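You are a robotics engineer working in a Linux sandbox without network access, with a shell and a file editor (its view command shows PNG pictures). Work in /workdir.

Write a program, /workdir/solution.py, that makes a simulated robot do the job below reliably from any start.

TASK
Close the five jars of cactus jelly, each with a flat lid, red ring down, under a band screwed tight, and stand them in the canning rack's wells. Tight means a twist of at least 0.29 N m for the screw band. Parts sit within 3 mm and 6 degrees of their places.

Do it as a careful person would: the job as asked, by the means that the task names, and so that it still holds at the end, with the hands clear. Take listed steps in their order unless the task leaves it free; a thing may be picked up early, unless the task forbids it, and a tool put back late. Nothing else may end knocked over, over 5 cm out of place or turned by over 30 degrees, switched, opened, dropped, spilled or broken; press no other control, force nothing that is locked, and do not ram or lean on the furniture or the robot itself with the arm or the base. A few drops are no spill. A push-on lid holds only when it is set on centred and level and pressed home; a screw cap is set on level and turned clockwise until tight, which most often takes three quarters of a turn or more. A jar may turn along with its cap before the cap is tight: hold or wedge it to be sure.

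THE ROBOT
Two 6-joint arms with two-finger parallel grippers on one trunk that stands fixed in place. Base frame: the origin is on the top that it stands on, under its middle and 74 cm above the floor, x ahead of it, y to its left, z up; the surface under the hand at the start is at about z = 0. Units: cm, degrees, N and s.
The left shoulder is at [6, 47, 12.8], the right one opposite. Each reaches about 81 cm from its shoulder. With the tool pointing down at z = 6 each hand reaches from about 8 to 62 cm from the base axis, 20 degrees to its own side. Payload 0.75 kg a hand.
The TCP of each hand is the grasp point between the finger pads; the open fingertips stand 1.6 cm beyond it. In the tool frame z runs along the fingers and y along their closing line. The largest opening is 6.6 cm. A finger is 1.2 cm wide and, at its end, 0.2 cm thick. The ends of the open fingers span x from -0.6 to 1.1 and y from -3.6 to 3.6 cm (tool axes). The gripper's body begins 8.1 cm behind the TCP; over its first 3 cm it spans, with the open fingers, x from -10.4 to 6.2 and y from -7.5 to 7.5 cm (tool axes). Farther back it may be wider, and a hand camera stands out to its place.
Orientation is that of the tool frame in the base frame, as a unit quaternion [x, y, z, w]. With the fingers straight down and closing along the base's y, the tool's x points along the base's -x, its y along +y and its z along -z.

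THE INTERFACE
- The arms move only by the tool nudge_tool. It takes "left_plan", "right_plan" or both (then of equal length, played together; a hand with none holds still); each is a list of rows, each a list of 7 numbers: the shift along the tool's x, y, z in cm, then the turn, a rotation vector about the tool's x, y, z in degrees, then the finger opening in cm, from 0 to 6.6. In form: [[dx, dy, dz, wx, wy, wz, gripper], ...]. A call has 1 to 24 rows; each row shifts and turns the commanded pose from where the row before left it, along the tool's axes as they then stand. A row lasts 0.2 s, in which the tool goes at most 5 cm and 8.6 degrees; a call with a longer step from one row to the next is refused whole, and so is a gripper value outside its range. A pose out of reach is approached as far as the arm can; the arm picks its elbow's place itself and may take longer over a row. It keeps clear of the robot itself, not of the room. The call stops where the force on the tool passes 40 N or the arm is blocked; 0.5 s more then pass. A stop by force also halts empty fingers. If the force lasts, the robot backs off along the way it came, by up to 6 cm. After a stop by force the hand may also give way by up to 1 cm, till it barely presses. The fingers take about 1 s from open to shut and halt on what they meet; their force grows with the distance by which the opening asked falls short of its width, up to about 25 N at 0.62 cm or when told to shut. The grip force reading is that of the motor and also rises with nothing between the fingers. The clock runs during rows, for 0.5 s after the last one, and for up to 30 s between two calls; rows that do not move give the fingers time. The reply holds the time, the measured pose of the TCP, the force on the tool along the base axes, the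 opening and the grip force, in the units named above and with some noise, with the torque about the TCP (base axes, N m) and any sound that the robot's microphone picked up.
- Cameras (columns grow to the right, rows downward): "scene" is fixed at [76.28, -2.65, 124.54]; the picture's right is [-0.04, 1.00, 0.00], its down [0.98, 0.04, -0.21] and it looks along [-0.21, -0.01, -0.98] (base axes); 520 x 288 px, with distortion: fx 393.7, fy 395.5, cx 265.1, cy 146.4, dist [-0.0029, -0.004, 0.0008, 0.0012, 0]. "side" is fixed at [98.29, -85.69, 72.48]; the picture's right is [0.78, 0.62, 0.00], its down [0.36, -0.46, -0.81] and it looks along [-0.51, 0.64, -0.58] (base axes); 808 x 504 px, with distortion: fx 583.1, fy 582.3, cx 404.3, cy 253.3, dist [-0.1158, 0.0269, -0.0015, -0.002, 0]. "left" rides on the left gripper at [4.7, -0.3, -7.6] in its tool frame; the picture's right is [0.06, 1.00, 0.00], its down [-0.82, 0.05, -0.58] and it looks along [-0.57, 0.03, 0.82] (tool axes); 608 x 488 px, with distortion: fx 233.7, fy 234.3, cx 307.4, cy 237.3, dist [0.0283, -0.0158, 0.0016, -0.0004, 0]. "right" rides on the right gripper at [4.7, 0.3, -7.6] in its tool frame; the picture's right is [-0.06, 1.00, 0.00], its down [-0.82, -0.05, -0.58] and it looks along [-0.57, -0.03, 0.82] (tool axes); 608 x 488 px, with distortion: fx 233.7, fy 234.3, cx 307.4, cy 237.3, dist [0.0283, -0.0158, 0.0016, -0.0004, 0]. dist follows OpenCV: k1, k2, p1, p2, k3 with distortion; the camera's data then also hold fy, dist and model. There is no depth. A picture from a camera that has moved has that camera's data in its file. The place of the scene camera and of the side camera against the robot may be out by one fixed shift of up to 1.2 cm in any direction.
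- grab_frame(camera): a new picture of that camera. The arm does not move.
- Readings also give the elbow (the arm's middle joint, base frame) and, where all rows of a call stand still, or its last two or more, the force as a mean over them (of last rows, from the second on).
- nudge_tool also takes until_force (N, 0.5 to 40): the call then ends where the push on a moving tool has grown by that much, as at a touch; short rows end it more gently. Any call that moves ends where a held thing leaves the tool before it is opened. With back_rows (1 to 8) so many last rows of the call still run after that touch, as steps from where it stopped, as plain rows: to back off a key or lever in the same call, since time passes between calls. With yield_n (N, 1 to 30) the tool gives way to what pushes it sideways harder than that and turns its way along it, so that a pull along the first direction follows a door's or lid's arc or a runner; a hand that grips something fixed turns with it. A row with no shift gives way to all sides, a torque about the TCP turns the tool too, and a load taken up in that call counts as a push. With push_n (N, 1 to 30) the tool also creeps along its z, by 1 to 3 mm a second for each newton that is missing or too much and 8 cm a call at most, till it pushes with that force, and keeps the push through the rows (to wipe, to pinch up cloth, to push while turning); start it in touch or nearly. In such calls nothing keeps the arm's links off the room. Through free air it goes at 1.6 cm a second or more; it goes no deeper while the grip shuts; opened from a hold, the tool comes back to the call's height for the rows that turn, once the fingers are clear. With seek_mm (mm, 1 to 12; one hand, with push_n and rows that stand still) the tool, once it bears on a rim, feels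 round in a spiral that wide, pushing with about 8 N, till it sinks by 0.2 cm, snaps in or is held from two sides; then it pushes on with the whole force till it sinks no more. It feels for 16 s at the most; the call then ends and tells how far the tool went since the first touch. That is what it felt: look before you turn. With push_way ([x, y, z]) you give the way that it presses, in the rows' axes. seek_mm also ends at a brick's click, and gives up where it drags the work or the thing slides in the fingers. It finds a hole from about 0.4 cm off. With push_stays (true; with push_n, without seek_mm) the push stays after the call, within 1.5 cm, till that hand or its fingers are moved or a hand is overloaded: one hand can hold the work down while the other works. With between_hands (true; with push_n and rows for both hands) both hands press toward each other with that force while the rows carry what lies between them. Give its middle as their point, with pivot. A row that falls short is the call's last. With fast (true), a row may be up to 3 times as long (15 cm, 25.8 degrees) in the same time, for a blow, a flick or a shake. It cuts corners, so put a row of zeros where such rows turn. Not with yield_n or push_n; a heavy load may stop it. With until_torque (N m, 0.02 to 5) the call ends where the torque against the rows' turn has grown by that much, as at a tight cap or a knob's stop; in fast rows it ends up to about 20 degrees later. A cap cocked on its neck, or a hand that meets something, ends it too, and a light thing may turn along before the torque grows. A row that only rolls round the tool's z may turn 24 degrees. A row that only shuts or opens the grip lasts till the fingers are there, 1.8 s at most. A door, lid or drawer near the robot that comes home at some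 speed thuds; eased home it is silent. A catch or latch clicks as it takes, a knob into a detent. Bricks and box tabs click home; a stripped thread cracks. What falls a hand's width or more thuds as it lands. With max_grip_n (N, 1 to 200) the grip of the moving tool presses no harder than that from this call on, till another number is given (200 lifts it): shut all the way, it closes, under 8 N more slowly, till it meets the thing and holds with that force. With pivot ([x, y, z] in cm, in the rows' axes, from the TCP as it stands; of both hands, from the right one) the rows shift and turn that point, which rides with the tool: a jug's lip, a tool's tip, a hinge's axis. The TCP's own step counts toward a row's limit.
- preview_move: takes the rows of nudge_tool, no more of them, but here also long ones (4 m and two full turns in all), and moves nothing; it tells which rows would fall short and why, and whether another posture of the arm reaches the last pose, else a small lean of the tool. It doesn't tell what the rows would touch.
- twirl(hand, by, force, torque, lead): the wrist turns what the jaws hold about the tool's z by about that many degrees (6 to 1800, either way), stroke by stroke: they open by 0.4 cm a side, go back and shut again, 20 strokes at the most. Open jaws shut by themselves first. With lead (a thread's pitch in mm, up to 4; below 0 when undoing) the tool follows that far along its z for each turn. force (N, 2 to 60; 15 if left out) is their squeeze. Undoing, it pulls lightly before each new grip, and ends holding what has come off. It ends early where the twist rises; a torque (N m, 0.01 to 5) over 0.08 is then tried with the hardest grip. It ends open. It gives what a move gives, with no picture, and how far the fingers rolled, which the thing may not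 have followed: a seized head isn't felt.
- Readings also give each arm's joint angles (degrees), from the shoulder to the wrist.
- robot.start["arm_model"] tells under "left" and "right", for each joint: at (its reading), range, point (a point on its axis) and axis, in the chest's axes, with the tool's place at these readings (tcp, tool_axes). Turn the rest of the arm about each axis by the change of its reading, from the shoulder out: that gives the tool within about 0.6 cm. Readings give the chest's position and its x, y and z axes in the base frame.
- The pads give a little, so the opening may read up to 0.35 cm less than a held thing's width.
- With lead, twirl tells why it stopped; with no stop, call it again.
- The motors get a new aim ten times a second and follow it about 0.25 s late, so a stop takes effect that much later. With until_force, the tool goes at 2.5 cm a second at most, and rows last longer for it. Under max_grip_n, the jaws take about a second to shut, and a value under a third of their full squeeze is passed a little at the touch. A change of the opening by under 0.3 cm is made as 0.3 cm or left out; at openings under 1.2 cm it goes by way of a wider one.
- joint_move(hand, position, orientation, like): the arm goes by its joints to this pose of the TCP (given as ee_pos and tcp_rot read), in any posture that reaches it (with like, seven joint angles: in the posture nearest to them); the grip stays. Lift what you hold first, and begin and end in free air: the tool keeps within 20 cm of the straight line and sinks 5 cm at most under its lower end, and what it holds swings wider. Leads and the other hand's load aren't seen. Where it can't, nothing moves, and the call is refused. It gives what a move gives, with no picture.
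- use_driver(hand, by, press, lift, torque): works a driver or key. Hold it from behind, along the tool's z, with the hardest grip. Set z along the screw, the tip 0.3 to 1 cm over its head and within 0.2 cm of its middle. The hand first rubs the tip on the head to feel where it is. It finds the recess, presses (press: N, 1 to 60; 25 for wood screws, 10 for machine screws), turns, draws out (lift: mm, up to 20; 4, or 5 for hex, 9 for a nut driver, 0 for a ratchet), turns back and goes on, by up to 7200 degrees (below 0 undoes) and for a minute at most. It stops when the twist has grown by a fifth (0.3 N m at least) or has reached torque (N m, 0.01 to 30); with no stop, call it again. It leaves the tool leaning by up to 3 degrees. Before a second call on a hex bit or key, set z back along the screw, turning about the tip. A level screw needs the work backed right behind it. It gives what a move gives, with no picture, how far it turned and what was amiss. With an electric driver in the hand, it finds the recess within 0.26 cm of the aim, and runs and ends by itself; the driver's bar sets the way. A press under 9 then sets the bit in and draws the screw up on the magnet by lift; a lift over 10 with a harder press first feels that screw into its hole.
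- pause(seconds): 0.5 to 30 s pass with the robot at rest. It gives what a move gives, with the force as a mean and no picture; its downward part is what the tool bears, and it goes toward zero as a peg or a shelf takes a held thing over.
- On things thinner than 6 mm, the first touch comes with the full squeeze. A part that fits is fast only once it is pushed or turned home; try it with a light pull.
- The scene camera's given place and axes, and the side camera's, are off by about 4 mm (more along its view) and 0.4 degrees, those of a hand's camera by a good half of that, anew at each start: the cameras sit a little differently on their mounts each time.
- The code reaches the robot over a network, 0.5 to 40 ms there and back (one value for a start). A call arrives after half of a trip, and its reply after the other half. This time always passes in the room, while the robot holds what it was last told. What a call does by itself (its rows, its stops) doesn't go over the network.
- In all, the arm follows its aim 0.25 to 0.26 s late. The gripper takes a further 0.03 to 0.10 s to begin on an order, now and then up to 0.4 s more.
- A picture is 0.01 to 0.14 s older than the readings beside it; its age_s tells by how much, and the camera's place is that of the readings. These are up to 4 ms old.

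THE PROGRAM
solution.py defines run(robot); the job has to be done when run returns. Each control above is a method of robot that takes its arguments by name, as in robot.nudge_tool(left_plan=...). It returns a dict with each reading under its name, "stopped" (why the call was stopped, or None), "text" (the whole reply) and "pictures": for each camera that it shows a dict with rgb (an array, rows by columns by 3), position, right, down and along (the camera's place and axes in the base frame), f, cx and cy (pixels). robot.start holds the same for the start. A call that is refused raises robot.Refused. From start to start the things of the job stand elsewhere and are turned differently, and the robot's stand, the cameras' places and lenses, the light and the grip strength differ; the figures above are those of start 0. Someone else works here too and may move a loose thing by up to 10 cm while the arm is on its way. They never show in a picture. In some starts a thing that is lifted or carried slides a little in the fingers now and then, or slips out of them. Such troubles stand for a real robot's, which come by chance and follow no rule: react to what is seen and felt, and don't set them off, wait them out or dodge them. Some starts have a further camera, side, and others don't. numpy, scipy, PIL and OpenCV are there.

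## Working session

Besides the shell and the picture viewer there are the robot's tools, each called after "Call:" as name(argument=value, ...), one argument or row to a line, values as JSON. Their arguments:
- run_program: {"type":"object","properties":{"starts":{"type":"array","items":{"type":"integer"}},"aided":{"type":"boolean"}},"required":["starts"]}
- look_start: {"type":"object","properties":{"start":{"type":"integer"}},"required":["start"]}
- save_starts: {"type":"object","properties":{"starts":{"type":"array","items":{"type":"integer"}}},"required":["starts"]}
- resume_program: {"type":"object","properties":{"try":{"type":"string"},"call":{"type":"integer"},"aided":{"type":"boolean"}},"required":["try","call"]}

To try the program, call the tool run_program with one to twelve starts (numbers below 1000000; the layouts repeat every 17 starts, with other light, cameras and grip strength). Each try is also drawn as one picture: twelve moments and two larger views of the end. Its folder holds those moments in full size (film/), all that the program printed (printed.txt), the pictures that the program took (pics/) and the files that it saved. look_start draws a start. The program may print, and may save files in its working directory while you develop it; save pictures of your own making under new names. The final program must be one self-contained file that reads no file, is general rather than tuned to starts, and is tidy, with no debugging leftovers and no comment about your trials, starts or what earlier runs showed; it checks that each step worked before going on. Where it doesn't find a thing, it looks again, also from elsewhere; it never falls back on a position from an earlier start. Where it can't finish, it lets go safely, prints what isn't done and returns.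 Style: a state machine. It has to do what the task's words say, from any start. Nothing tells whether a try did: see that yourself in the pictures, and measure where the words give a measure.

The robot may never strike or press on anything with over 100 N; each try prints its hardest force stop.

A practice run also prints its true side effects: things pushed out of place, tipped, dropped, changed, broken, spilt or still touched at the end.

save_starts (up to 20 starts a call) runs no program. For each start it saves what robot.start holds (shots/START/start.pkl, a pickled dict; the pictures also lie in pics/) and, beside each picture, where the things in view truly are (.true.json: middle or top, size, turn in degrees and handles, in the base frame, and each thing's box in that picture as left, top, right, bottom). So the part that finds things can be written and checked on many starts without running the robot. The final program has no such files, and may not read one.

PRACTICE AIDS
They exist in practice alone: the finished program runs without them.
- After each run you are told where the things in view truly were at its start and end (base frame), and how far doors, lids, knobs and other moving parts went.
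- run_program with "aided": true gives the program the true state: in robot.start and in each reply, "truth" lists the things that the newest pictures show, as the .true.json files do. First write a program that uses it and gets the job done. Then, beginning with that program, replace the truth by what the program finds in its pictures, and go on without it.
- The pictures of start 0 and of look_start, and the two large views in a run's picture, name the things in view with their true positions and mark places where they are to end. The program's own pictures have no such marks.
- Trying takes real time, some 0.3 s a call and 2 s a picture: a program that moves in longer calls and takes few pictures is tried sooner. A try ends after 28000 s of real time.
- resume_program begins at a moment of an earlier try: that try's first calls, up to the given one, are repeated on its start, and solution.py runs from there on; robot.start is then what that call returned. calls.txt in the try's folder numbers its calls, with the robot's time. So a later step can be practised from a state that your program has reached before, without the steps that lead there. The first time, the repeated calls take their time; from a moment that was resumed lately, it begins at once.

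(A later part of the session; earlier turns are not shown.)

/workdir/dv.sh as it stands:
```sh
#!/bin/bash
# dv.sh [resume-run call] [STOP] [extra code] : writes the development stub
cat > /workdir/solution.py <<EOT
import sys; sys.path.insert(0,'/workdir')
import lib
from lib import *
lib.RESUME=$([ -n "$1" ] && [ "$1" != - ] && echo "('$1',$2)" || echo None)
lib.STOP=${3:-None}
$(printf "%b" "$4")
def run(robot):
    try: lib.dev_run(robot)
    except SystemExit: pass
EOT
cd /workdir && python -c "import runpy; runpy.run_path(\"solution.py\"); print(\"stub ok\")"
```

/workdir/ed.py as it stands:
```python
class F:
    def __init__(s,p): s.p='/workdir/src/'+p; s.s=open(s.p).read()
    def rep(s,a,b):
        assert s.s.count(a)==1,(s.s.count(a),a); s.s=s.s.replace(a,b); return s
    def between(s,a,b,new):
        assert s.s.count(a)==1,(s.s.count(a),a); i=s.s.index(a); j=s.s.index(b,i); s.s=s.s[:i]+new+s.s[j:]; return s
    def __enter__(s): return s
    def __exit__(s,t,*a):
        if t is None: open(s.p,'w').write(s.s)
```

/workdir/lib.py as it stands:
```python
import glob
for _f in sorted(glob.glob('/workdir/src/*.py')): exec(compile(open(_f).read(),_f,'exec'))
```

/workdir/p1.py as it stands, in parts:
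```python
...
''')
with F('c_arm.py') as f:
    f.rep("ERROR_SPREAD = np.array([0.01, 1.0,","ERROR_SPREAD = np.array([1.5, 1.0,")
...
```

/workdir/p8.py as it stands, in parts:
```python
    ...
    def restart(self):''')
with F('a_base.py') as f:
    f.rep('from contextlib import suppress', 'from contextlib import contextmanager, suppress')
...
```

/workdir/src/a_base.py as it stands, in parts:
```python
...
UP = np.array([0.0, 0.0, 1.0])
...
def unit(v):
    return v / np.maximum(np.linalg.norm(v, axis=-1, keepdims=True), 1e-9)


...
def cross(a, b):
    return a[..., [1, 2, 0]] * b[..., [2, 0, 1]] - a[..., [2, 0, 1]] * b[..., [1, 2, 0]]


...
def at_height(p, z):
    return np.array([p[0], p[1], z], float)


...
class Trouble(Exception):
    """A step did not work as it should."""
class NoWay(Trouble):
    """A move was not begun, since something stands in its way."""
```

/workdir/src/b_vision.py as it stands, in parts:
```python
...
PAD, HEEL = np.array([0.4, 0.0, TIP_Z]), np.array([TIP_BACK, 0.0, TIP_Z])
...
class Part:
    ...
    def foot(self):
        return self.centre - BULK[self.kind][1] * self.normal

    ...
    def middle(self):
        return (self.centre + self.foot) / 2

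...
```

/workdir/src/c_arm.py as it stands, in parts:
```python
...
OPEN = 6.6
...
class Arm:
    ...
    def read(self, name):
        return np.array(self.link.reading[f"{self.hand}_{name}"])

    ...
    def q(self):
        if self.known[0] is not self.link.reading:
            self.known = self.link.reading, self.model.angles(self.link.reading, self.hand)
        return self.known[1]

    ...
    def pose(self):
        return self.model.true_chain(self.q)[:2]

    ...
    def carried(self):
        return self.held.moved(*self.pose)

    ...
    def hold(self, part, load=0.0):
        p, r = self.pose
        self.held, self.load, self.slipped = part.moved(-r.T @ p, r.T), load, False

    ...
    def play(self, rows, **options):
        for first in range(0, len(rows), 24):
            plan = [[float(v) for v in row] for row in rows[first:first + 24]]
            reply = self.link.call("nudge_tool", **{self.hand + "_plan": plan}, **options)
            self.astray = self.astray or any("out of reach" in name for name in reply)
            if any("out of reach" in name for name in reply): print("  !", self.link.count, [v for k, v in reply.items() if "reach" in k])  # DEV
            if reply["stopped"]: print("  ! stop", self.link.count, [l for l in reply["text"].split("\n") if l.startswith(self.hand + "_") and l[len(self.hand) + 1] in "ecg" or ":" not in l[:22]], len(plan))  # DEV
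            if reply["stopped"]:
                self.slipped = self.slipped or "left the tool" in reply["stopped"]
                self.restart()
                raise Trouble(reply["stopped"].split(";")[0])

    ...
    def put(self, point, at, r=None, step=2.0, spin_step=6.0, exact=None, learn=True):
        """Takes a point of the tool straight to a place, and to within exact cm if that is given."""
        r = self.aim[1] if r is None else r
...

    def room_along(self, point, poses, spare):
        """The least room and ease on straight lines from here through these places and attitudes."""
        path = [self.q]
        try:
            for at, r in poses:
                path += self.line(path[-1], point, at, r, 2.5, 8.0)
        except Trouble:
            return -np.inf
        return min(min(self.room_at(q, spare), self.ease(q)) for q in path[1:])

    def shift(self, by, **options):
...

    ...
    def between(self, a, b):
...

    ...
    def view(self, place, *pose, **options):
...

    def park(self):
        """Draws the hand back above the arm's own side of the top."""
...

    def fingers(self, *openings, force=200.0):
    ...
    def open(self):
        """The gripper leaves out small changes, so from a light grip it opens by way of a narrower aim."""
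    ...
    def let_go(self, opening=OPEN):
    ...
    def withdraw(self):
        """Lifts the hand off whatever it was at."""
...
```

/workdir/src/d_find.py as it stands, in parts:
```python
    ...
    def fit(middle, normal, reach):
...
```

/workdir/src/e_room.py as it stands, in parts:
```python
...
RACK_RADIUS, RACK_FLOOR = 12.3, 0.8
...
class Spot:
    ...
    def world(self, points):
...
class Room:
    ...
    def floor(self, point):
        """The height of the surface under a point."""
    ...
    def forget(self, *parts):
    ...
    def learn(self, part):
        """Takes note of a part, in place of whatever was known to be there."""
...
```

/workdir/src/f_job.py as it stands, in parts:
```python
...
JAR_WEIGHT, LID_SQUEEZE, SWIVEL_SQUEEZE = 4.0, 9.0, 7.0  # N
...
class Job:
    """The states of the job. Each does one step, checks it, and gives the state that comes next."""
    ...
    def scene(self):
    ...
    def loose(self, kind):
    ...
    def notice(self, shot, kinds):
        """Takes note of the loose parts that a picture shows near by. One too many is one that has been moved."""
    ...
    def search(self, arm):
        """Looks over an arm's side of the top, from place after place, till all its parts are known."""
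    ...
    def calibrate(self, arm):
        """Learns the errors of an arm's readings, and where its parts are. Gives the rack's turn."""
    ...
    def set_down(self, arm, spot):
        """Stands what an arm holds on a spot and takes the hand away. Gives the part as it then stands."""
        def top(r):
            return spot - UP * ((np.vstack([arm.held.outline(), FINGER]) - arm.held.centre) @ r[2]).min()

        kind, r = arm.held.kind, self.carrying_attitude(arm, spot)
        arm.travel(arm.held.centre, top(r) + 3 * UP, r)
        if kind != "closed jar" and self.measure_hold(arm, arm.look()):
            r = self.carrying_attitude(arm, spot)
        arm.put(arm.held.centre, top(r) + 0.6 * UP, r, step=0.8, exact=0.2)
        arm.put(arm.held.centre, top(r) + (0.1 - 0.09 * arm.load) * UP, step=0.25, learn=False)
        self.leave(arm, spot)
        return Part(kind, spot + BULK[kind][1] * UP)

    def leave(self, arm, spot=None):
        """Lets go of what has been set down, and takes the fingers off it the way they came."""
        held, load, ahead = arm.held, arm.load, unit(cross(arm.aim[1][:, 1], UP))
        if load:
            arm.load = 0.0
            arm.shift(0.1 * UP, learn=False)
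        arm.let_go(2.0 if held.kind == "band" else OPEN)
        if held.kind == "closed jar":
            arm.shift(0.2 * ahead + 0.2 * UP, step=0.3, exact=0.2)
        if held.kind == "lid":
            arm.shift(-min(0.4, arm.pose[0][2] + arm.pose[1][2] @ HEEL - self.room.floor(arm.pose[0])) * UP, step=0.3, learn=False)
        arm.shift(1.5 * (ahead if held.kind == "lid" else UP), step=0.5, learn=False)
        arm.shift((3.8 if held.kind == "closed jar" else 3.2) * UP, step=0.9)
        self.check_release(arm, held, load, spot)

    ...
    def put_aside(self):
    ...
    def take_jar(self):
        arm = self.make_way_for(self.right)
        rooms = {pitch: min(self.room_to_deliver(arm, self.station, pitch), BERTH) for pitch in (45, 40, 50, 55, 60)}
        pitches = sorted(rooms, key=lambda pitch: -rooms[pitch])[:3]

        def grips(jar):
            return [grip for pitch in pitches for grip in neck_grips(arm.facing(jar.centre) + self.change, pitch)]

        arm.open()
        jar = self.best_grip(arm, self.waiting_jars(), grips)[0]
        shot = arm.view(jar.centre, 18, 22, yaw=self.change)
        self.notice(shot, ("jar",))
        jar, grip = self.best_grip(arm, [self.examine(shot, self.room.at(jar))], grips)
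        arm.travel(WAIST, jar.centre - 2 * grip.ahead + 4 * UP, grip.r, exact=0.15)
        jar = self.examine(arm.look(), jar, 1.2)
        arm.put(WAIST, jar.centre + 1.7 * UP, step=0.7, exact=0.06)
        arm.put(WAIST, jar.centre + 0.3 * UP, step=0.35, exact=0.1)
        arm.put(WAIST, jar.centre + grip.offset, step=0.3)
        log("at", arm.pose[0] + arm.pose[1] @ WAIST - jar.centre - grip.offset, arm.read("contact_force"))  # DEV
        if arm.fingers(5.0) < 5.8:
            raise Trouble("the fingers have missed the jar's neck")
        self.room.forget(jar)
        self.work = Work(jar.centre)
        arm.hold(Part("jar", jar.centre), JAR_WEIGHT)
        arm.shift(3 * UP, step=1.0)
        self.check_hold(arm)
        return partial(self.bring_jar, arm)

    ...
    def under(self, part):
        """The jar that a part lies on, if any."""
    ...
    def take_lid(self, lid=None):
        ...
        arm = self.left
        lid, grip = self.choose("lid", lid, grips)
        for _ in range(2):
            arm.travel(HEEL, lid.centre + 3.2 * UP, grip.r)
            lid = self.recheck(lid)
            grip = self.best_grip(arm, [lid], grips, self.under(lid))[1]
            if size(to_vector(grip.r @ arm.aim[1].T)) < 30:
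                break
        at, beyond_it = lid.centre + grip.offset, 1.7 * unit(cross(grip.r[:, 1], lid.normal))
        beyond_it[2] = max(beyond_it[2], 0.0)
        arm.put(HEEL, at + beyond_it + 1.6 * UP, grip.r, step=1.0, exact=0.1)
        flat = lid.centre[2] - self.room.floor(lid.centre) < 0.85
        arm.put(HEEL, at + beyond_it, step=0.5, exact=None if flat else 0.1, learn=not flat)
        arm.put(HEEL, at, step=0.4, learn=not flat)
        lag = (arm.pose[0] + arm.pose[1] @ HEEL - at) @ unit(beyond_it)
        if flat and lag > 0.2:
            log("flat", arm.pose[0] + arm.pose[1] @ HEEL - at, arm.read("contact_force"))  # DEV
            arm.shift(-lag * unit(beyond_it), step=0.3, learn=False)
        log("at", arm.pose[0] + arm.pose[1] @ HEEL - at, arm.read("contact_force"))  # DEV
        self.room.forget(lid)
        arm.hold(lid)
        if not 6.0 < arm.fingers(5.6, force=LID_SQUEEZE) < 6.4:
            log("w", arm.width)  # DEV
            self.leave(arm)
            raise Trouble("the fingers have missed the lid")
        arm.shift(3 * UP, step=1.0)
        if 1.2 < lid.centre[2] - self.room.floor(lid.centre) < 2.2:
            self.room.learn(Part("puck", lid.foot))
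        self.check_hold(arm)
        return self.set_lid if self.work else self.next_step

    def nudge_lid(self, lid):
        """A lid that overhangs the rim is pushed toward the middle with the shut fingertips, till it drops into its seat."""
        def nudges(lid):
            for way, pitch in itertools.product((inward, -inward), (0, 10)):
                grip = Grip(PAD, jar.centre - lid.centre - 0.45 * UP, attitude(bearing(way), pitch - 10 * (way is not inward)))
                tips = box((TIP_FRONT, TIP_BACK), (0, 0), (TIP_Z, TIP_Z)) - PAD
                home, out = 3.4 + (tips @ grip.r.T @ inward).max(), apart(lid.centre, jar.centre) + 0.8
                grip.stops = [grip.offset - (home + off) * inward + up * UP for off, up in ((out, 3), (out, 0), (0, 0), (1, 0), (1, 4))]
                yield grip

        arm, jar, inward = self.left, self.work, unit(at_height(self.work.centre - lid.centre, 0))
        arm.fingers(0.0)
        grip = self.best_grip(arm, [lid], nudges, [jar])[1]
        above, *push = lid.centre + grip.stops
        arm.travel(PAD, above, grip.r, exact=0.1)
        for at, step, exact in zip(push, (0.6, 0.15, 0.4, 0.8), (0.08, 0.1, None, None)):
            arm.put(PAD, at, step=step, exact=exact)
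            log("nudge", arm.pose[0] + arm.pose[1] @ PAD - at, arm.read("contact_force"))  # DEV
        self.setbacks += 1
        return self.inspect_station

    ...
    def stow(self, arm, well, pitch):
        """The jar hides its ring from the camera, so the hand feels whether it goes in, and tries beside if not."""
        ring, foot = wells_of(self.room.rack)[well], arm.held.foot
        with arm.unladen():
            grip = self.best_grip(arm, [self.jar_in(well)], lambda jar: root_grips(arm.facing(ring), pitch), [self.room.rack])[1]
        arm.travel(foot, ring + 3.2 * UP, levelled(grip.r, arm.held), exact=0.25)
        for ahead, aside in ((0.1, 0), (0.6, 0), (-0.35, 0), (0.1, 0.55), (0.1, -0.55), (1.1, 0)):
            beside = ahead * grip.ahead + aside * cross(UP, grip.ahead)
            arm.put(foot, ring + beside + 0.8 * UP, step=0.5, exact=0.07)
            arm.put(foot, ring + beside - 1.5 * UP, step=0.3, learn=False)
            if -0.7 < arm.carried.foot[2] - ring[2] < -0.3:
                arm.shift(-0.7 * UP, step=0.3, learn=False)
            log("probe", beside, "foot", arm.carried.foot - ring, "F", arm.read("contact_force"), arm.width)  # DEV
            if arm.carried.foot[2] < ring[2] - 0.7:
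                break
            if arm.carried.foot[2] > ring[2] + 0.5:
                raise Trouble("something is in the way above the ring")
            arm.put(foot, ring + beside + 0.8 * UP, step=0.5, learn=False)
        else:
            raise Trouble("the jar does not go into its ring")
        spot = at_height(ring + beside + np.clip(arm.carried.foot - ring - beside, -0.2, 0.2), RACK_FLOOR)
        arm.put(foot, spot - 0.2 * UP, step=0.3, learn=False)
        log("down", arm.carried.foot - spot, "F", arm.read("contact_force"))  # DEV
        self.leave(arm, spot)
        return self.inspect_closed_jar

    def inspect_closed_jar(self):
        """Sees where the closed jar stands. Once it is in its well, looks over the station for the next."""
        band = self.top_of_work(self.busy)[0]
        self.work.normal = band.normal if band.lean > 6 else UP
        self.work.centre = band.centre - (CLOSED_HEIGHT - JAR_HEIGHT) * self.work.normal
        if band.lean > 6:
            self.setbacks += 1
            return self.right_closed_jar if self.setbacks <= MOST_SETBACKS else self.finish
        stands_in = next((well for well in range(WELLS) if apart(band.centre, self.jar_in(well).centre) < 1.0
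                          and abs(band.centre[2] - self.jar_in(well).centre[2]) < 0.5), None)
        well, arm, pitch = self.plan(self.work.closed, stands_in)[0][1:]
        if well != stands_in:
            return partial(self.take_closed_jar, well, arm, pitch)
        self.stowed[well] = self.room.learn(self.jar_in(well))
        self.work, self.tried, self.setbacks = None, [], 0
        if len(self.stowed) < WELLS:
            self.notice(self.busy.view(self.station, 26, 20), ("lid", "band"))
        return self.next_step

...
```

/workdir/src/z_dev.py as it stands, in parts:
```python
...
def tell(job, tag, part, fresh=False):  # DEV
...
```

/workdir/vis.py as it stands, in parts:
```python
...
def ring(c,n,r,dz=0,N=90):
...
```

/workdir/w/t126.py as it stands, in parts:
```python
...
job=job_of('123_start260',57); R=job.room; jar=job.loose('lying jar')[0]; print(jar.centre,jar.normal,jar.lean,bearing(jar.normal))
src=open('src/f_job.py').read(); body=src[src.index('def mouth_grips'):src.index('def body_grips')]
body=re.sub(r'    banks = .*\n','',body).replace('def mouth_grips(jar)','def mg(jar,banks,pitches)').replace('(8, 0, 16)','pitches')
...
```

View /workdir/w/a.png

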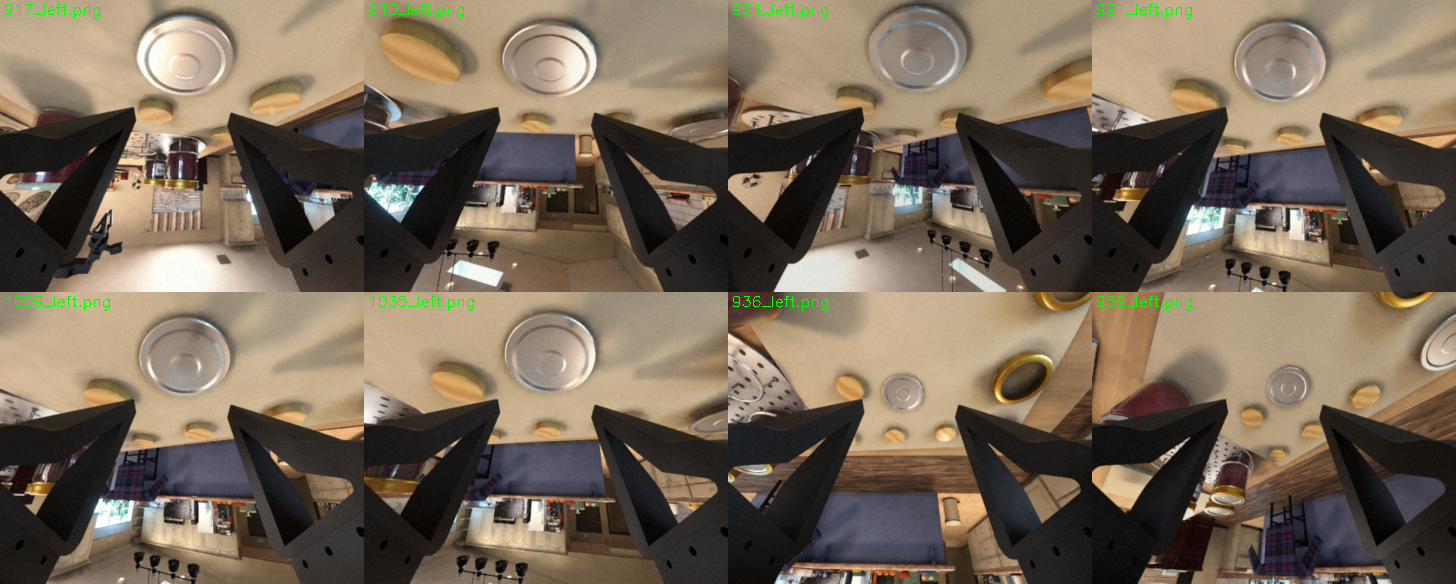

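```bash
cd /workdir; cat > w/e1.py <<'EOF'
from ed import F
with F('a_base.py') as f:
    f.rep('''    """A move was not begun, since something stands in its way."""
''','''    """A move was not begun, since something stands in its way."""


class Jam(Trouble):
    """A move was stopped by the force on the tool."""
''')
with F('c_arm.py') as f:
    f.rep('''                raise Trouble(reply["stopped"].split(";")[0])''','''                raise (Jam if "force on the tool" in reply["stopped"] else Trouble)(reply["stopped"].split(";")[0])''')
    f.rep('''    def room_along(self''','''    def rub(self, point, at, step=0.3):
        """A move in touch with something. To a stretched arm a rub reads as a great force, so it tells of a stop rather than failing."""
        with suppress(Jam):
            self.put(point, at, step=step, learn=False)
            return True
        return False

    def room_along(self''')
with F('f_job.py') as f:
    f.between('''        for ahead, aside in ((0.1, 0), (0.6, 0)''','''        self.leave(arm, spot)
        return self.inspect_closed_jar''','''        drift = np.interp(arm.q[2], (42, 62), (0.2, 0.0))  # a stretched arm sinks outward
        for ahead, aside in ((0.1, 0), (-0.35, 0), (0.1, 0.55), (0.1, -0.55), (0.6, 0), (1.1, 0)):
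            place = ring + (ahead - drift) * grip.ahead + aside * cross(UP, grip.ahead)
            if self.goes_in(arm, place):
                break
        else:
            raise Trouble("the jar does not go into its ring")
        for give in (0.2, 0.6, 0.6):
            spot = at_height(place + np.clip(arm.carried.foot - place, -give, give), RACK_FLOOR)
            if arm.rub(foot, spot - 0.2 * UP):
                break
        log("down", arm.carried.foot - spot, "F", arm.read("contact_force"))  # DEV
        if arm.carried.foot[2] > ring[2] - 0.3:
            raise Trouble("the jar does not go down in its ring")
''')
    f.rep('''    def inspect_closed_jar(self):''','''    def goes_in(self, arm, place):
        """Lowers the jar's foot at a place on the level of the rings, as long as it meets little force. If it rests there, lifts it."""
        arm.put(arm.held.foot, place + 0.8 * UP, step=0.5, exact=0.07)
        for depth in (1.5, 2.2, 2.8):
            arm.rub(arm.held.foot, place - depth * UP)
            sunk = place[2] - arm.carried.foot[2]
            log("probe", depth, "foot", arm.carried.foot - place, "F", arm.read("contact_force"), arm.width, arm.q[2])  # DEV
            if sunk > 0.7:
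                return True
            if arm.read("contact_force")[2] > 5 + 12 * max(sunk, 0):
                break
        if sunk < -0.5:
            raise Trouble("something is in the way above the ring")
        return not arm.rub(arm.held.foot, place + 0.8 * UP, 0.5) and arm.carried.foot[2] < place[2] - 0.3

    def inspect_closed_jar(self):''')
    f.rep('''        if load:
            arm.load = 0.0
            arm.shift(0.1 * UP, learn=False)
        arm.let_go(2.0 if held.kind == "band" else OPEN)
''','''        slid = min(5 * (arm.width - 6.3), 1.8) if load else 0.0
        if load:
            arm.load = 0.0
            with suppress(Jam):
                arm.shift(0.1 * UP, learn=False)
        arm.let_go(2.0 if held.kind == "band" else OPEN)
        if slid > 0.5:
            log("slid", slid)  # DEV
            arm.shift(-1.2 * UP, step=0.3, learn=False)
            arm.shift(slid * ahead, step=0.3, learn=False)
            arm.shift(1.2 * UP, step=0.3, learn=False)
''')
    f.rep('''        """Lets go of what has been set down, and takes the fingers off it the way they came."""''',
          '''        """Lets go of what has been set down, and takes the fingers off it the way they came.

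        A jar that has slid toward the tips holds the fingers wide, and they first pass below its top to where they are free."""''')
    f.rep('''        if not 6.0 < arm.fingers(5.6, force=LID_SQUEEZE) < 6.4:
''','''        if not 6.0 < self.pinch_lid(-unit(beyond_it), 0 if self.under(lid) else 2) < 6.4:
''')
    f.rep('''    def nudge_lid(self, lid):''','''    def pinch_lid(self, back, tries):
        """Fingers that have dragged a lid along close beyond its middle. That centres it, so they can open and draw farther back."""
        arm = self.left
        for _ in range(tries):
            width = arm.fingers(5.6, force=LID_SQUEEZE)
            tell(self, "pinch %.2f" % width, arm.carried, True); log("   heel", arm.pose[0] + arm.pose[1] @ HEEL, arm.read("contact_force"))  # DEV
            if width > 6.08:
                return width
            arm.open()
            arm.shift(min(2.2 * (6.25 - width), 1.0) * back, step=0.3, learn=False)
        return arm.fingers(5.6, force=LID_SQUEEZE)

    def nudge_lid(self, lid):''')
EOF
python w/e1.py; sed -n '/    def stow/,/    def inspect_closed_jar/p' src/f_job.py; grep -h "^[0-9]* hold lid" runs/1[0-2]*/log.txt | sed 's/.* w \([0-9.]*\) .*/\1/' | sort -n | awk '{a[NR]=$1} END {print NR, a[1], a[int(NR*0.02)], a[int(NR*0.1)], a[int(NR*0.5)], a[int(NR*0.9)], a[NR]}'; grep -h "^[0-9]* hold jar" runs/1[0-2]*/log.txt | sed 's/.* w \([0-9.]*\) .*/\1/' | sort -n | awk '{a[NR]=$1} END {print NR, a[1], a[int(NR*0.02)], a[int(NR*0.1)], a[int(NR*0.5)], a[int(NR*0.9)], a[int(NR*0.97)], a[NR]}'; grep -h " probe" runs/1[0-2]*/log.txt | awk '{print $NF}' | sort -n | awk '{a[NR]=$1} END {print NR, a[1], a[int(NR*0.5)], a[int(NR*0.9)], a[NR]}'
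cat > w/flat.py <<'EOF'
import lib
from lib import *
def flat_test(robot):
    job = Job(robot); LINK[0] = job.link
    arm = job.left
    for a in (job.right, job.left): a.park()
    job.room.fit(job.scene(), [a.shoulder for a in job.arms])
    job.calibrate(arm); job.search(arm)
    job.station = job.room.mat.world([-12.6, -16.3, 1.0])
    job.take_lid(); job.put_aside()
    lid = min(job.loose("lid"), key=lambda p: p.centre[2])
    for k in range(6):
        job.setbacks = k
        lib.log("== try", k)
        try:
            job.take_lid(lid)
            lib.log("OK")
            spot = at_height(lid.centre, 1.0)
            lid = job.room.learn(job.set_down(arm, spot))
        except Trouble as t:
            lib.log("FAIL", t)
            arm.held = None; arm.withdraw()
            job.notice(arm.view(lid.centre, 22, 10), ("lid", "band"))
            lid = min(job.loose("lid"), key=lambda p: p.centre[2])
lib.dev_run = flat_test
EOF
./dv.sh - - None "exec(open('/workdir/w/flat.py').read())"
```

```text
    def stow(self, arm, well, pitch):
        """The jar hides its ring from the camera, so the hand feels whether it goes in, and tries beside if not."""
        ring, foot = wells_of(self.room.rack)[well], arm.held.foot
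        with arm.unladen():
            grip = self.best_grip(arm, [self.jar_in(well)], lambda jar: root_grips(arm.facing(ring), pitch), [self.room.rack])[1]
        arm.travel(foot, ring + 3.2 * UP, levelled(grip.r, arm.held), exact=0.25)
        drift = np.interp(arm.q[2], (42, 62), (0.2, 0.0))  # a stretched arm sinks outward
        for ahead, aside in ((0.1, 0), (-0.35, 0), (0.1, 0.55), (0.1, -0.55), (0.6, 0), (1.1, 0)):
            place = ring + (ahead - drift) * grip.ahead + aside * cross(UP, grip.ahead)
            if self.goes_in(arm, place):
                break
        else:
            raise Trouble("the jar does not go into its ring")
        for give in (0.2, 0.6, 0.6):
            spot = at_height(place + np.clip(arm.carried.foot - place, -give, give), RACK_FLOOR)
            if arm.rub(foot, spot - 0.2 * UP):
                break
        log("down", arm.carried.foot - spot, "F", arm.read("contact_force"))  # DEV
        if arm.carried.foot[2] > ring[2] - 0.3:
            raise Trouble("the jar does not go down in its ring")
        self.leave(arm, spot)
        return self.inspect_closed_jar

    def goes_in(self, arm, place):
        """Lowers the jar's foot at a place on the level of the rings, as long as it meets little force. If it rests there, lifts it."""
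        arm.put(arm.held.foot, place + 0.8 * UP, step=0.5, exact=0.07)
        for depth in (1.5, 2.2, 2.8):
            arm.rub(arm.held.foot, place - depth * UP)
            sunk = place[2] - arm.carried.foot[2]
            log("probe", depth, "foot", arm.carried.foot - place, "F", arm.read("contact_force"), arm.width, arm.q[2])  # DEV
            if sunk > 0.7:
                return True
            if arm.read("contact_force")[2] > 5 + 12 * max(sunk, 0):
                break
        if sunk < -0.5:
            raise Trouble("something is in the way above the ring")
        return not arm.rub(arm.held.foot, place + 0.8 * UP, 0.5) and arm.carried.foot[2] < place[2] - 0.3

    def inspect_closed_jar(self):
343 6.05 6.05 6.19 6.26 857 1379
306 6.0 6.13 6.16 6.22 772 1061 1351
91 6.08 6.18 6.22 6.26
stub ok
```

```bash
cd /workdir; for k in lid jar "closed jar"; do grep -h "^[0-9]* hold $k q" runs/1[0-3]*/log.txt | sed 's/.* w \([0-9.]*\) .*/\1/' | sort -n | awk '{a[NR]=$1} END {print NR, a[1], a[int(NR*0.02)+1], a[int(NR*0.1)+1], a[int(NR*0.5)+1], a[int(NR*0.9)], a[int(NR*0.97)], a[NR]}'; done
```

```text
215 6.05 6.05 6.17 6.24 6.28 6.32 6.38
231 6.0 6.13 6.16 6.19 6.28 6.35 6.42
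12 6.17 6.17 6.17 6.34 6.38 6.48 6.48
```

Call:
run_program(
  starts=[285,280],
  aided=true,
)

```text
start 285: the program ran to its end; ended at 233 s after 164 calls; force stops 0; side effects: none; picture: runs/137_start285/film.png
truly, at the start (base frame, cm): canning rack middle [57.1, -9.4, 1.9], turned 179.0 degrees; jelly jar middle [53.3, -39.3, 5.8], turned 122.0 degrees; flat lid middle [64.0, 11.0, 2.4], turned 93.0 degrees; jelly jar middle [67.5, -29.2, 5.8], turned -5.0 degrees; flat lid middle [63.5, 21.4, 2.4], turned 93.0 degrees; jelly jar middle [48.1, -49.1, 5.8], turned -86.0 degrees; flat lid middle [62.9, 31.8, 2.4], turned 93.0 degrees; jelly jar middle [64.1, -38.1, 5.8], turned -3.0 degrees; flat lid middle [62.4, 42.2, 2.4], turned 93.0 degrees; jelly jar middle [57.0, -52.0, 5.8], turned -179.0 degrees; flat lid middle [52.8, 15.6, 2.4], turned 93.0 degrees; screw band middle [42.1, 9.9, 1.8], turned 93.0 degrees; screw band middle [36.5, 20.2, 1.8], turned 110.0 degrees; screw band middle [34.7, 31.0, 1.7], turned -168.0 degrees; screw band middle [40.4, 41.0, 1.8], turned 93.0 degrees; screw band middle [51.9, 41.0, 1.8], turned 18.0 degrees
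truly, at the end (base frame, cm): canning rack middle [57.1, -9.4, 1.9], turned 179.0 degrees; jelly jar middle [53.3, -39.3, 5.8], turned 122.0 degrees; flat lid middle [64.0, 11.0, 2.4], turned 93.0 degrees; jelly jar middle [67.5, -29.2, 5.8], turned -5.0 degrees; flat lid middle [63.5, 21.4, 2.4], turned 93.0 degrees; jelly jar middle [48.1, -49.1, 5.8], turned -86.0 degrees; flat lid middle [62.9, 31.8, 2.4], turned 93.0 degrees; jelly jar middle [64.1, -38.1, 5.8], turned -3.0 degrees; flat lid middle [62.4, 42.2, 2.4], turned 93.0 degrees; jelly jar middle [57.0, -52.0, 5.8], turned -179.0 degrees; flat lid middle [42.9, 28.8, 1.2], turned 165.0 degrees; screw band middle [42.1, 9.9, 1.8], turned 93.0 degrees; screw band middle [36.5, 20.2, 1.8], turned 110.0 degrees; screw band middle [34.7, 31.0, 1.7], turned -168.0 degrees; screw band middle [40.4, 41.0, 1.8], turned 93.0 degrees; screw band middle [51.9, 41.0, 1.8], turned 18.0 degrees

start 280: the program ran to its end; ended at 249 s after 181 calls; force stops 0; side effects: none; picture: runs/137_start280/film.png
truly, at the start (base frame, cm): canning rack middle [54.5, -9.8, 1.9], turned 87.0 degrees; jelly jar middle [55.3, -52.2, 5.8], turned -106.0 degrees; flat lid middle [63.9, 11.5, 2.4], turned 90.0 degrees; jelly jar middle [57.1, -29.0, 5.8], turned 12.0 degrees; flat lid middle [63.8, 21.9, 2.4], turned 90.0 degrees; jelly jar middle [68.3, -33.8, 5.8], turned -177.0 degrees; flat lid middle [63.8, 32.3, 2.4], turned 90.0 degrees; jelly jar middle [42.1, -50.7, 5.8], turned 152.0 degrees; flat lid middle [63.7, 42.7, 2.4], turned 90.0 degrees; jelly jar middle [42.7, -33.0, 5.8], turned 167.0 degrees; flat lid middle [52.8, 16.7, 2.4], turned 90.0 degrees; screw band middle [41.9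, 11.4, 1.8], turned 90.0 degrees; screw band middle [41.8, 21.8, 1.8], turned 90.0 degrees; screw band middle [41.8, 32.2, 1.8], turned 90.0 degrees; screw band middle [39.1, 44.2, 1.8], turned -120.0 degrees; screw band middle [52.7, 37.5, 1.8], turned 90.0 degrees
truly, at the end (base frame, cm): canning rack middle [54.5, -9.8, 1.9], turned 87.0 degrees; jelly jar middle [55.3, -52.2, 5.8], turned -106.0 degrees; flat lid middle [63.9, 11.5, 2.4], turned 90.0 degrees; jelly jar middle [57.1, -29.0, 5.8], turned 12.0 degrees; flat lid middle [63.8, 21.9, 2.4], turned 90.0 degrees; jelly jar middle [68.3, -33.8, 5.8], turned -177.0 degrees; flat lid middle [63.8, 32.3, 2.4], turned 90.0 degrees; jelly jar middle [42.1, -50.7, 5.8], turned 152.0 degrees; flat lid middle [63.7, 42.7, 2.4], turned 90.0 degrees; jelly jar middle [42.7, -33.0, 5.8], turned 167.0 degrees; flat lid middle [48.5, 28.4, 1.2], turned 105.0 degrees; screw band middle [41.9, 11.4, 1.8], turned 90.0 degrees; screw band middle [41.8, 21.8, 1.8], turned 90.0 degrees; screw band middle [41.8, 32.2, 1.8], turned 90.0 degrees; screw band middle [39.1, 44.2, 1.8], turned -120.0 degrees; screw band middle [52.8, 37.5, 1.8], turned 90.0 degrees
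```

```bash
cd /workdir; cp w/clean_134.py solution.py; for s in 285 280; do echo == $s; grep -v "new\|hold lid q" runs/137_start$s/log.txt | cut -c1-190; done
```

```text
== 285
0 scene [-0.21 -0.2  -0.16] 0.0 0.8222222222222222
3 scene [-0.2  -0.22 -0.15] 0.0 0.7
26 calibrated left 49 [ 0.75  0.27 -0.3  -3.38  2.41 -0.38 -0.05 -0.09 -0.04 -0.18  0.08 -0.16 -0.08 -0.16  0.01] [0.47 0.69 0.35 0.41 0.27] 4 -18.0
29 examine lid [52.33 15.89  2.69] lean 0.7 q 0.68 1.00 | true [52.8, 15.6, 2.4] d [-0.47  0.29  0.11] tilt 0
41 at [ 0.04 -0.15 -0.  ] [ 8.2 -6.  -2.8]
43 pinch 6.18 lid [52.2  16.02  2.68] lean 0.7 q 0.68 1.00 | true [52.6, 15.6, 2.4] d [-0.4   0.42  0.1 ] tilt 0
43    heel [53.33 15.13  1.43] [ 2.1 -3.  -0.7]
45 hold lid [52.22 15.85  5.76] lean 1.0 q 0.58 0.84 | true [52.6, 15.6, 5.4] d [-0.38  0.25  0.18] tilt 0
49 hold lid [44.62 29.05  5.34] lean 0.6 q 0.59 0.86 | true [45.0, 28.7, 5.0] d [-0.38  0.35  0.16] tilt 1
56 == try 0
59 examine lid [44.65 28.91  1.5 ] lean 1.0 q 0.79 1.00 | true [45.1, 28.7, 1.2] d [-0.45  0.2   0.12] tilt 0
63 at [ 0.07 -0.11  0.15] [ 6.1 -3.9 -1.8]
65 pinch 6.26 lid [44.62 29.    1.5 ] lean 1.0 q 0.79 1.00 | true [44.9, 28.6, 1.2] d [-0.29  0.39  0.12] tilt 0
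65    heel [45.46 28.52  1.24] [ 5.6 -2.6 -0.3]
66   ! stop 66 ['left_ee_pos: [46.3, 28.22, 5.85]', 'left_contact_force: [2.5, -2.1, -0.1]', 'left_gripper_width: 5.57', 'left_elbow: [16.5, 42.29, 41.13]', "left joints allow a turn about t
66 FAIL stopped in row 4 (left hand): the held thing left the tool
70 == try 1
72 examine lid [44.06 28.97  1.51] lean 1.1 q 0.83 1.00 | true [44.5, 28.8, 1.2] d [-0.44  0.17  0.13] tilt 0
78 at [ 0.05 -0.15  0.14] [ 7.3 -3.3 -0.2]
80 pinch 6.26 lid [43.97 29.03  1.49] lean 1.2 q 0.83 1.00 | true [44.3, 28.7, 1.2] d [-0.34  0.32  0.11] tilt 0
80    heel [44.79 28.51  1.22] [ 4.1 -3.3 -0.8]
82 hold lid [43.91 28.84  4.38] lean 1.2 q 0.72 0.96 | true [44.3, 28.6, 4.0] d [-0.39  0.24  0.2 ] tilt 0
82 OK
84 hold lid [43.79 29.21  4.23] lean 0.3 q 0.75 0.96 | true [44.2, 29.0, 3.9] d [-0.41  0.21  0.15] tilt 1
92 == try 2
95 examine lid [43.93 29.02  1.57] lean 0.9 q 0.76 1.00 | true [44.4, 28.8, 1.2] d [-0.47  0.22  0.19] tilt 0
100 at [0.22 0.12 0.11] [ 7.2 -3.3 -2.1]
102 pinch 6.15 lid [43.83 28.89  1.63] lean 1.1 q 0.76 1.00 | true [44.2, 28.7, 1.2] d [-0.37  0.18  0.25] tilt 1
102    heel [44.89 28.81  1.33] [ 5.2 -1.6  0.4]
103   ! stop 103 ['left_ee_pos: [45.69, 28.36, 5.63]', 'left_contact_force: [4.5, -0.7, 0.5]', 'left_gripper_width: 5.6', 'left_elbow: [16.11, 42.01, 41.19]', "left joints allow a turn about
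103 FAIL stopped in row 4 (left hand): the held thing left the tool
107 == try 3
109 examine lid [43.39 28.97  1.53] lean 1.1 q 0.81 1.00 | true [43.8, 28.8, 1.2] d [-0.42  0.17  0.15] tilt 0
114 at [-0.02 -0.31  0.15] [ 6.3 -3.9 -1.3]
116 pinch 6.18 lid [43.33 28.97  1.52] lean 1.2 q 0.81 1.00 | true [43.5, 28.6, 1.2] d [-0.18  0.36  0.14] tilt 0
116    heel [43.98 28.12  1.26] [ 6.1 -3.1 -0.4]
117   ! stop 117 ['left_ee_pos: [44.81, 27.98, 6.24]', 'left_contact_force: [-1.2, -0.2, -0.8]', 'left_gripper_width: 5.57', 'left_elbow: [15.59, 42.88, 41.5]', "left joints allow a turn abo
117 FAIL stopped in row 4 (left hand): the held thing left the tool
121 == try 4
123 examine lid [42.73 29.2   1.57] lean 0.3 q 0.68 1.00 | true [43.2, 28.9, 1.2] d [-0.47  0.3   0.19] tilt 0
128 at [0.07 0.1  0.17] [ 7.  -2.9 -0.5]
130 pinch 6.41 lid [42.58 29.13  1.6 ] lean 0.6 q 0.68 1.00 | true [43.0, 28.8, 1.2] d [-0.43  0.33  0.22] tilt 0
130    heel [43.51 29.17  1.36] [ 4.6 -2.7 -1. ]
130 w 6.41
136 FAIL the fingers have missed the lid
140 == try 5
142 examine lid [42.57 28.89  1.53] lean 0.8 q 0.67 1.00 | true [43.0, 28.9, 1.2] d [-0.43 -0.01  0.15] tilt 0
148 at [ 0.03 -0.2   0.27] [ 5.7 -2.5 -1.1]
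150 pinch 6.35 lid [42.48 28.94  1.52] lean 0.8 q 0.67 1.00 | true [42.8, 28.8, 1.2] d [-0.32  0.13  0.14] tilt 0
150    heel [43.09 28.1   1.38] [ 3.2 -2.2 -0.8]
152 hold lid [42.64 29.03  4.36] lean 0.3 q 0.60 0.96 | true [43.1, 29.0, 3.9] d [-0.46  0.03  0.28] tilt 0
152 OK
157 hold lid [42.12 29.08  4.08] lean 0.3 q 0.60 0.96 | true [42.5, 28.8, 3.7] d [-0.38  0.28  0.2 ] tilt 0
== 280
0 scene [ 0.04 -0.18 -0.77] 0.0 0.8666666666666667
3 scene [ 0.05 -0.21 -0.71] 0.0 0.6777777777777778
26 calibrated left 45 [-0.47 -0.06  0.39  1.95 -1.09 -0.27 -0.21  0.06  0.2  -0.01  0.16 -0.33 -0.05 -0.17  0.  ] [0.34 0.29 0.27 0.17 0.32] 5 33.0
41 examine lid [52.84 16.63  2.67] lean 0.8 q 0.67 1.00 | true [52.8, 16.7, 2.4] d [ 0.04 -0.07  0.09] tilt 0
48 at [ 0.12 -0.13  0.22] [ 7.8 -6.1 -2.4]
50 pinch 6.17 lid [52.79 16.6   2.7 ] lean 0.9 q 0.67 1.00 | true [52.8, 16.6, 2.4] d [-0.    0.    0.12] tilt 0
50    heel [54.03 15.76  1.67] [ 8.3 -5.3  0.7]
52 hold lid [52.7  16.65  5.45] lean 0.6 q 0.43 0.88 | true [52.7, 16.7, 5.2] d [ 0.   -0.05  0.07] tilt 0
56 hold lid [50.78 27.64  5.08] lean 0.2 q 0.56 0.88 | true [50.8, 27.7, 4.8] d [-0.02 -0.06  0.1 ] tilt 1
63 == try 0
66 examine lid [50.83 27.63  1.49] lean 0.3 q 0.71 1.00 | true [50.8, 27.7, 1.2] d [ 0.03 -0.07  0.11] tilt 0
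70 at [ 0.15 -0.1   0.3 ] [ 8.6 -3.6 -1.6]
72 pinch 6.04 lid [50.78 27.66  1.51] lean 0.3 q 0.71 1.00 | true [50.5, 27.7, 1.2] d [ 0.28 -0.04  0.13] tilt 0
72    heel [51.72 27.22  1.4 ] [ 5.6 -1.4  1.1]
76 pinch 6.40 lid [50.25 27.97  1.49] lean 0.3 q 0.71 1.00 | true [50.5, 27.9, 1.2] d [-0.25  0.07  0.11] tilt 0
76    heel [51.18 27.52  1.38] [ 7.6 -3.7  0.3]
76 w 6.4
82 FAIL the fingers have missed the lid
86 == try 1
88 examine lid [50.53 27.82  1.52] lean 0.3 q 0.76 1.00 | true [50.5, 27.9, 1.2] d [ 0.03 -0.08  0.14] tilt 0
92 at [-0.05 -0.09  0.29] [ 7.7 -4.8 -1.6]
94 pinch 6.27 lid [50.49 27.93  1.52] lean 0.1 q 0.76 1.00 | true [50.4, 27.9, 1.2] d [0.09 0.03 0.14] tilt 0
94    heel [51.22 27.5   1.4 ] [ 8.5 -3.5  0.3]
96 hold lid [50.51 27.8   4.31] lean 0.9 q 0.55 0.97 | true [50.4, 27.9, 4.0] d [ 0.11 -0.1   0.13] tilt 0
96 OK
98 hold lid [50.54 27.77  4.32] lean 0.3 q 0.52 0.97 | true [50.5, 27.9, 4.0] d [ 0.04 -0.13  0.14] tilt 1
105 == try 2
108 examine lid [50.62 27.86  1.58] lean 0.4 q 0.59 1.00 | true [50.6, 27.9, 1.2] d [ 0.01 -0.04  0.2 ] tilt 0
112 at [0.03 0.22 0.21] [ 9.6 -3.8 -1.2]
114 pinch 6.20 lid [50.48 27.78  1.61] lean 0.6 q 0.59 1.00 | true [50.4, 28.0, 1.2] d [ 0.07 -0.23  0.23] tilt 0
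114    heel [51.35 27.82  1.41] [ 5.2 -1.7  0.6]
116 hold lid [50.41 27.9   4.49] lean 0.5 q 0.58 0.97 | true [50.4, 28.0, 4.1] d [ 0.01 -0.09  0.21] tilt 0
116 OK
118 hold lid [50.41 27.99  3.94] lean 0.5 q 0.53 0.97 | true [50.4, 28.0, 3.6] d [ 0.01 -0.01  0.16] tilt 1
125 == try 3
128 examine lid [50.67 27.76  1.49] lean 0.5 q 0.74 1.00 | true [50.7, 27.8, 1.2] d [-0.03 -0.05  0.11] tilt 0
136 at [ 0.12 -0.17  0.3 ] [ 7.8 -5.3 -0.9]
138 pinch 6.20 lid [50.63 27.88  1.47] lean 0.4 q 0.74 1.00 | true [50.6, 27.9, 1.2] d [ 0.03 -0.02  0.09] tilt 0
138    heel [51.45 27.21  1.36] [ 5.4 -3.1  0.3]
140 hold lid [50.66 27.79  4.23] lean 0.7 q 0.68 0.97 | true [50.6, 27.8, 3.9] d [ 0.06 -0.01  0.15] tilt 0
140 OK
142 hold lid [50.53 27.82  4.33] lean 0.4 q 0.54 0.97 | true [50.5, 27.9, 4.0] d [ 0.03 -0.08  0.15] tilt 0
149 == try 4
152 examine lid [50.62 27.68  1.48] lean 1.1 q 0.61 1.00 | true [50.6, 27.8, 1.2] d [ 0.02 -0.11  0.1 ] tilt 0
156 at [0.14 0.33 0.33] [ 7.  -3.3 -0.3]
158 pinch 5.61 lid [50.48 27.64  1.52] lean 0.9 q 0.61 1.00 | true [49.8, 27.9, 1.2] d [ 0.69 -0.26  0.14] tilt 0
158    heel [51.48 27.96  1.44] [ 2.2 -1.  -1.2]
162 pinch 6.20 lid [49.63 27.78  1.46] lean 1.3 q 0.61 1.00 | true [49.6, 28.1, 1.2] d [ 0.03 -0.32  0.08] tilt 0
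162    heel [50.63 28.1   1.39] [ 6.7 -1.8  0. ]
163   ! stop 163 ['left_ee_pos: [50.57, 27.67, 5.29]', 'left_contact_force: [-0.7, 0.7, -1.0]', 'left_gripper_width: 5.51', 'left_elbow: [18.1, 39.68, 39.91]', "left joints allow a turn abou
163 FAIL stopped in row 4 (left hand): the held thing left the tool
167 == try 5
169 examine lid [49.14 28.01  1.47] lean 0.4 q 0.66 1.00 | true [49.1, 28.0, 1.2] d [0.04 0.01 0.09] tilt 0
174 at [ 0.05 -0.04  0.35] [ 8.5 -4.2 -2.2]
176 pinch 6.14 lid [49.13 28.    1.49] lean 0.4 q 0.66 1.00 | true [48.9, 28.1, 1.2] d [ 0.23 -0.1   0.11] tilt 0
176    heel [49.96 27.59  1.43] [ 6.2 -2.2  0.4]
177   ! stop 177 ['left_ee_pos: [50.24, 27.38, 5.35]', 'left_contact_force: [-1.1, -0.5, 0.5]', 'left_gripper_width: 5.71', 'left_elbow: [20.0, 40.7, 39.3]', "left joints allow a turn about 
177 FAIL stopped in row 4 (left hand): the held thing left the tool
```

```bash
cd /workdir; cat > w/e2.py <<'EOF'
from ed import F
with F('f_job.py') as f:
    f.between('''        at, beyond_it = lid.centre + grip.offset, 1.7''','''        arm.shift(3 * UP, step=1.0)
        if 1.2 < lid.centre[2]''','''        flat = lid.centre[2] - self.room.floor(lid.centre) < 0.85
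        at, beyond_it = lid.centre + grip.offset - 0.3 * flat * UP, 1.7 * unit(cross(grip.r[:, 1], lid.normal))
        beyond_it[2] = max(beyond_it[2], 0.0)
        arm.put(HEEL, at + beyond_it + 1.6 * UP, grip.r, step=1.0, exact=0.1)
        arm.put(HEEL, at + beyond_it, step=0.5, exact=None if flat else 0.1, learn=not flat)
        arm.put(HEEL, at, step=0.4, learn=not flat)
        log("at", arm.pose[0] + arm.pose[1] @ HEEL - at, arm.read("contact_force"))  # DEV
        self.room.forget(lid)
        arm.hold(lid)
        if not 6.0 < self.pinch_lid(-unit(beyond_it), 6.32 if flat else 0.0 if self.under(lid) else 6.04) < (6.5 if flat else 6.4):
            log("w", arm.width)  # DEV
            self.leave(arm)
            raise Trouble("the fingers have missed the lid")
''')
    f.between('''    def pinch_lid(self''','''    def nudge_lid''','''    def pinch_lid(self, back, wanted):
        """Fingers that close beyond a lid's middle stand too narrow. They have centred it, and can open and draw farther back."""
        arm = self.left
        for _ in range(3):
            width = arm.fingers(5.6, force=LID_SQUEEZE)
            tell(self, "pinch %.2f" % width, arm.carried, True); log("   heel", arm.pose[0] + arm.pose[1] @ HEEL, arm.read("contact_force"))  # DEV
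            if width > wanted:
                return width
            arm.open()
            with arm.leaving_in_place():
                arm.shift(min(2.2 * (wanted + 0.15 - width), 1.0) * back, step=0.3, learn=False)
        return arm.fingers(5.6, force=LID_SQUEEZE)

''')
    f.rep('''            with arm.leaving_in_place():
                arm.shift(min(2.2 * (wanted + 0.15 - width), 1.0) * back, step=0.3, learn=False)
''','''            arm.shift(min(2.2 * (wanted + 0.15 - width), 1.0) * back, step=0.3, learn=False)
''')
EOF
python w/e2.py; sed -n '/    def take_lid/,/    def nudge_lid/p' src/f_job.py; sed -i 's/for k in range(6)/for k in range(5)/' w/flat.py; ./dv.sh - - None "exec(open('/workdir/w/flat.py').read())"
```

```text
    def take_lid(self, lid=None):
        def grips(lid):
            """A lid that lies askew is best taken along the way that it has strayed on the jar, or that it slopes on the mat."""
            normal, height = lid.normal if lid.lean > 4 else UP, lid.centre[2] - self.room.floor(lid.centre)
            yaw = arm.facing(lid.centre)
            if self.under(lid):
                yield from itertools.islice(lid_grips(yaw + wrap(2 * (bearing(self.work.centre - lid.centre) - yaw)) / 2, normal, 0.8), 4)
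            elif lid.lean > 9:
                yaw += np.clip(wrap(2 * (bearing(normal) - yaw)) / 2, -55, 55)
                height = max(height - np.sin(lid.lean * RADIAN) - 0.25, 0.85)
            yield from lid_grips(yaw + self.change, normal, 0.36 if self.under(lid) or height < 0.85 else height)

        arm = self.left
        lid, grip = self.choose("lid", lid, grips)
        for _ in range(2):
            arm.travel(HEEL, lid.centre + 3.2 * UP, grip.r)
            lid = self.recheck(lid)
            grip = self.best_grip(arm, [lid], grips, self.under(lid))[1]
            if size(to_vector(grip.r @ arm.aim[1].T)) < 30:
                break
        flat = lid.centre[2] - self.room.floor(lid.centre) < 0.85
        at, beyond_it = lid.centre + grip.offset - 0.3 * flat * UP, 1.7 * unit(cross(grip.r[:, 1], lid.normal))
        beyond_it[2] = max(beyond_it[2], 0.0)
        arm.put(HEEL, at + beyond_it + 1.6 * UP, grip.r, step=1.0, exact=0.1)
        arm.put(HEEL, at + beyond_it, step=0.5, exact=None if flat else 0.1, learn=not flat)
        arm.put(HEEL, at, step=0.4, learn=not flat)
        log("at", arm.pose[0] + arm.pose[1] @ HEEL - at, arm.read("contact_force"))  # DEV
        self.room.forget(lid)
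        arm.hold(lid)
        if not 6.0 < self.pinch_lid(-unit(beyond_it), 6.32 if flat else 0.0 if self.under(lid) else 6.04) < (6.5 if flat else 6.4):
            log("w", arm.width)  # DEV
            self.leave(arm)
            raise Trouble("the fingers have missed the lid")
        arm.shift(3 * UP, step=1.0)
        if 1.2 < lid.centre[2] - self.room.floor(lid.centre) < 2.2:
            self.room.learn(Part("puck", lid.foot))
        self.check_hold(arm)
        return self.set_lid if self.work else self.next_step

    def pinch_lid(self, back, wanted):
        """Fingers that close beyond a lid's middle stand too narrow. They have centred it, and can open and draw farther back."""
        arm = self.left
        for _ in range(3):
            width = arm.fingers(5.6, force=LID_SQUEEZE)
            tell(self, "pinch %.2f" % width, arm.carried, True); log("   heel", arm.pose[0] + arm.pose[1] @ HEEL, arm.read("contact_force"))  # DEV
            if width > wanted:
                return width
            arm.open()
            arm.shift(min(2.2 * (wanted + 0.15 - width), 1.0) * back, step=0.3, learn=False)
        return arm.fingers(5.6, force=LID_SQUEEZE)

    def nudge_lid(self, lid):
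stub ok
```

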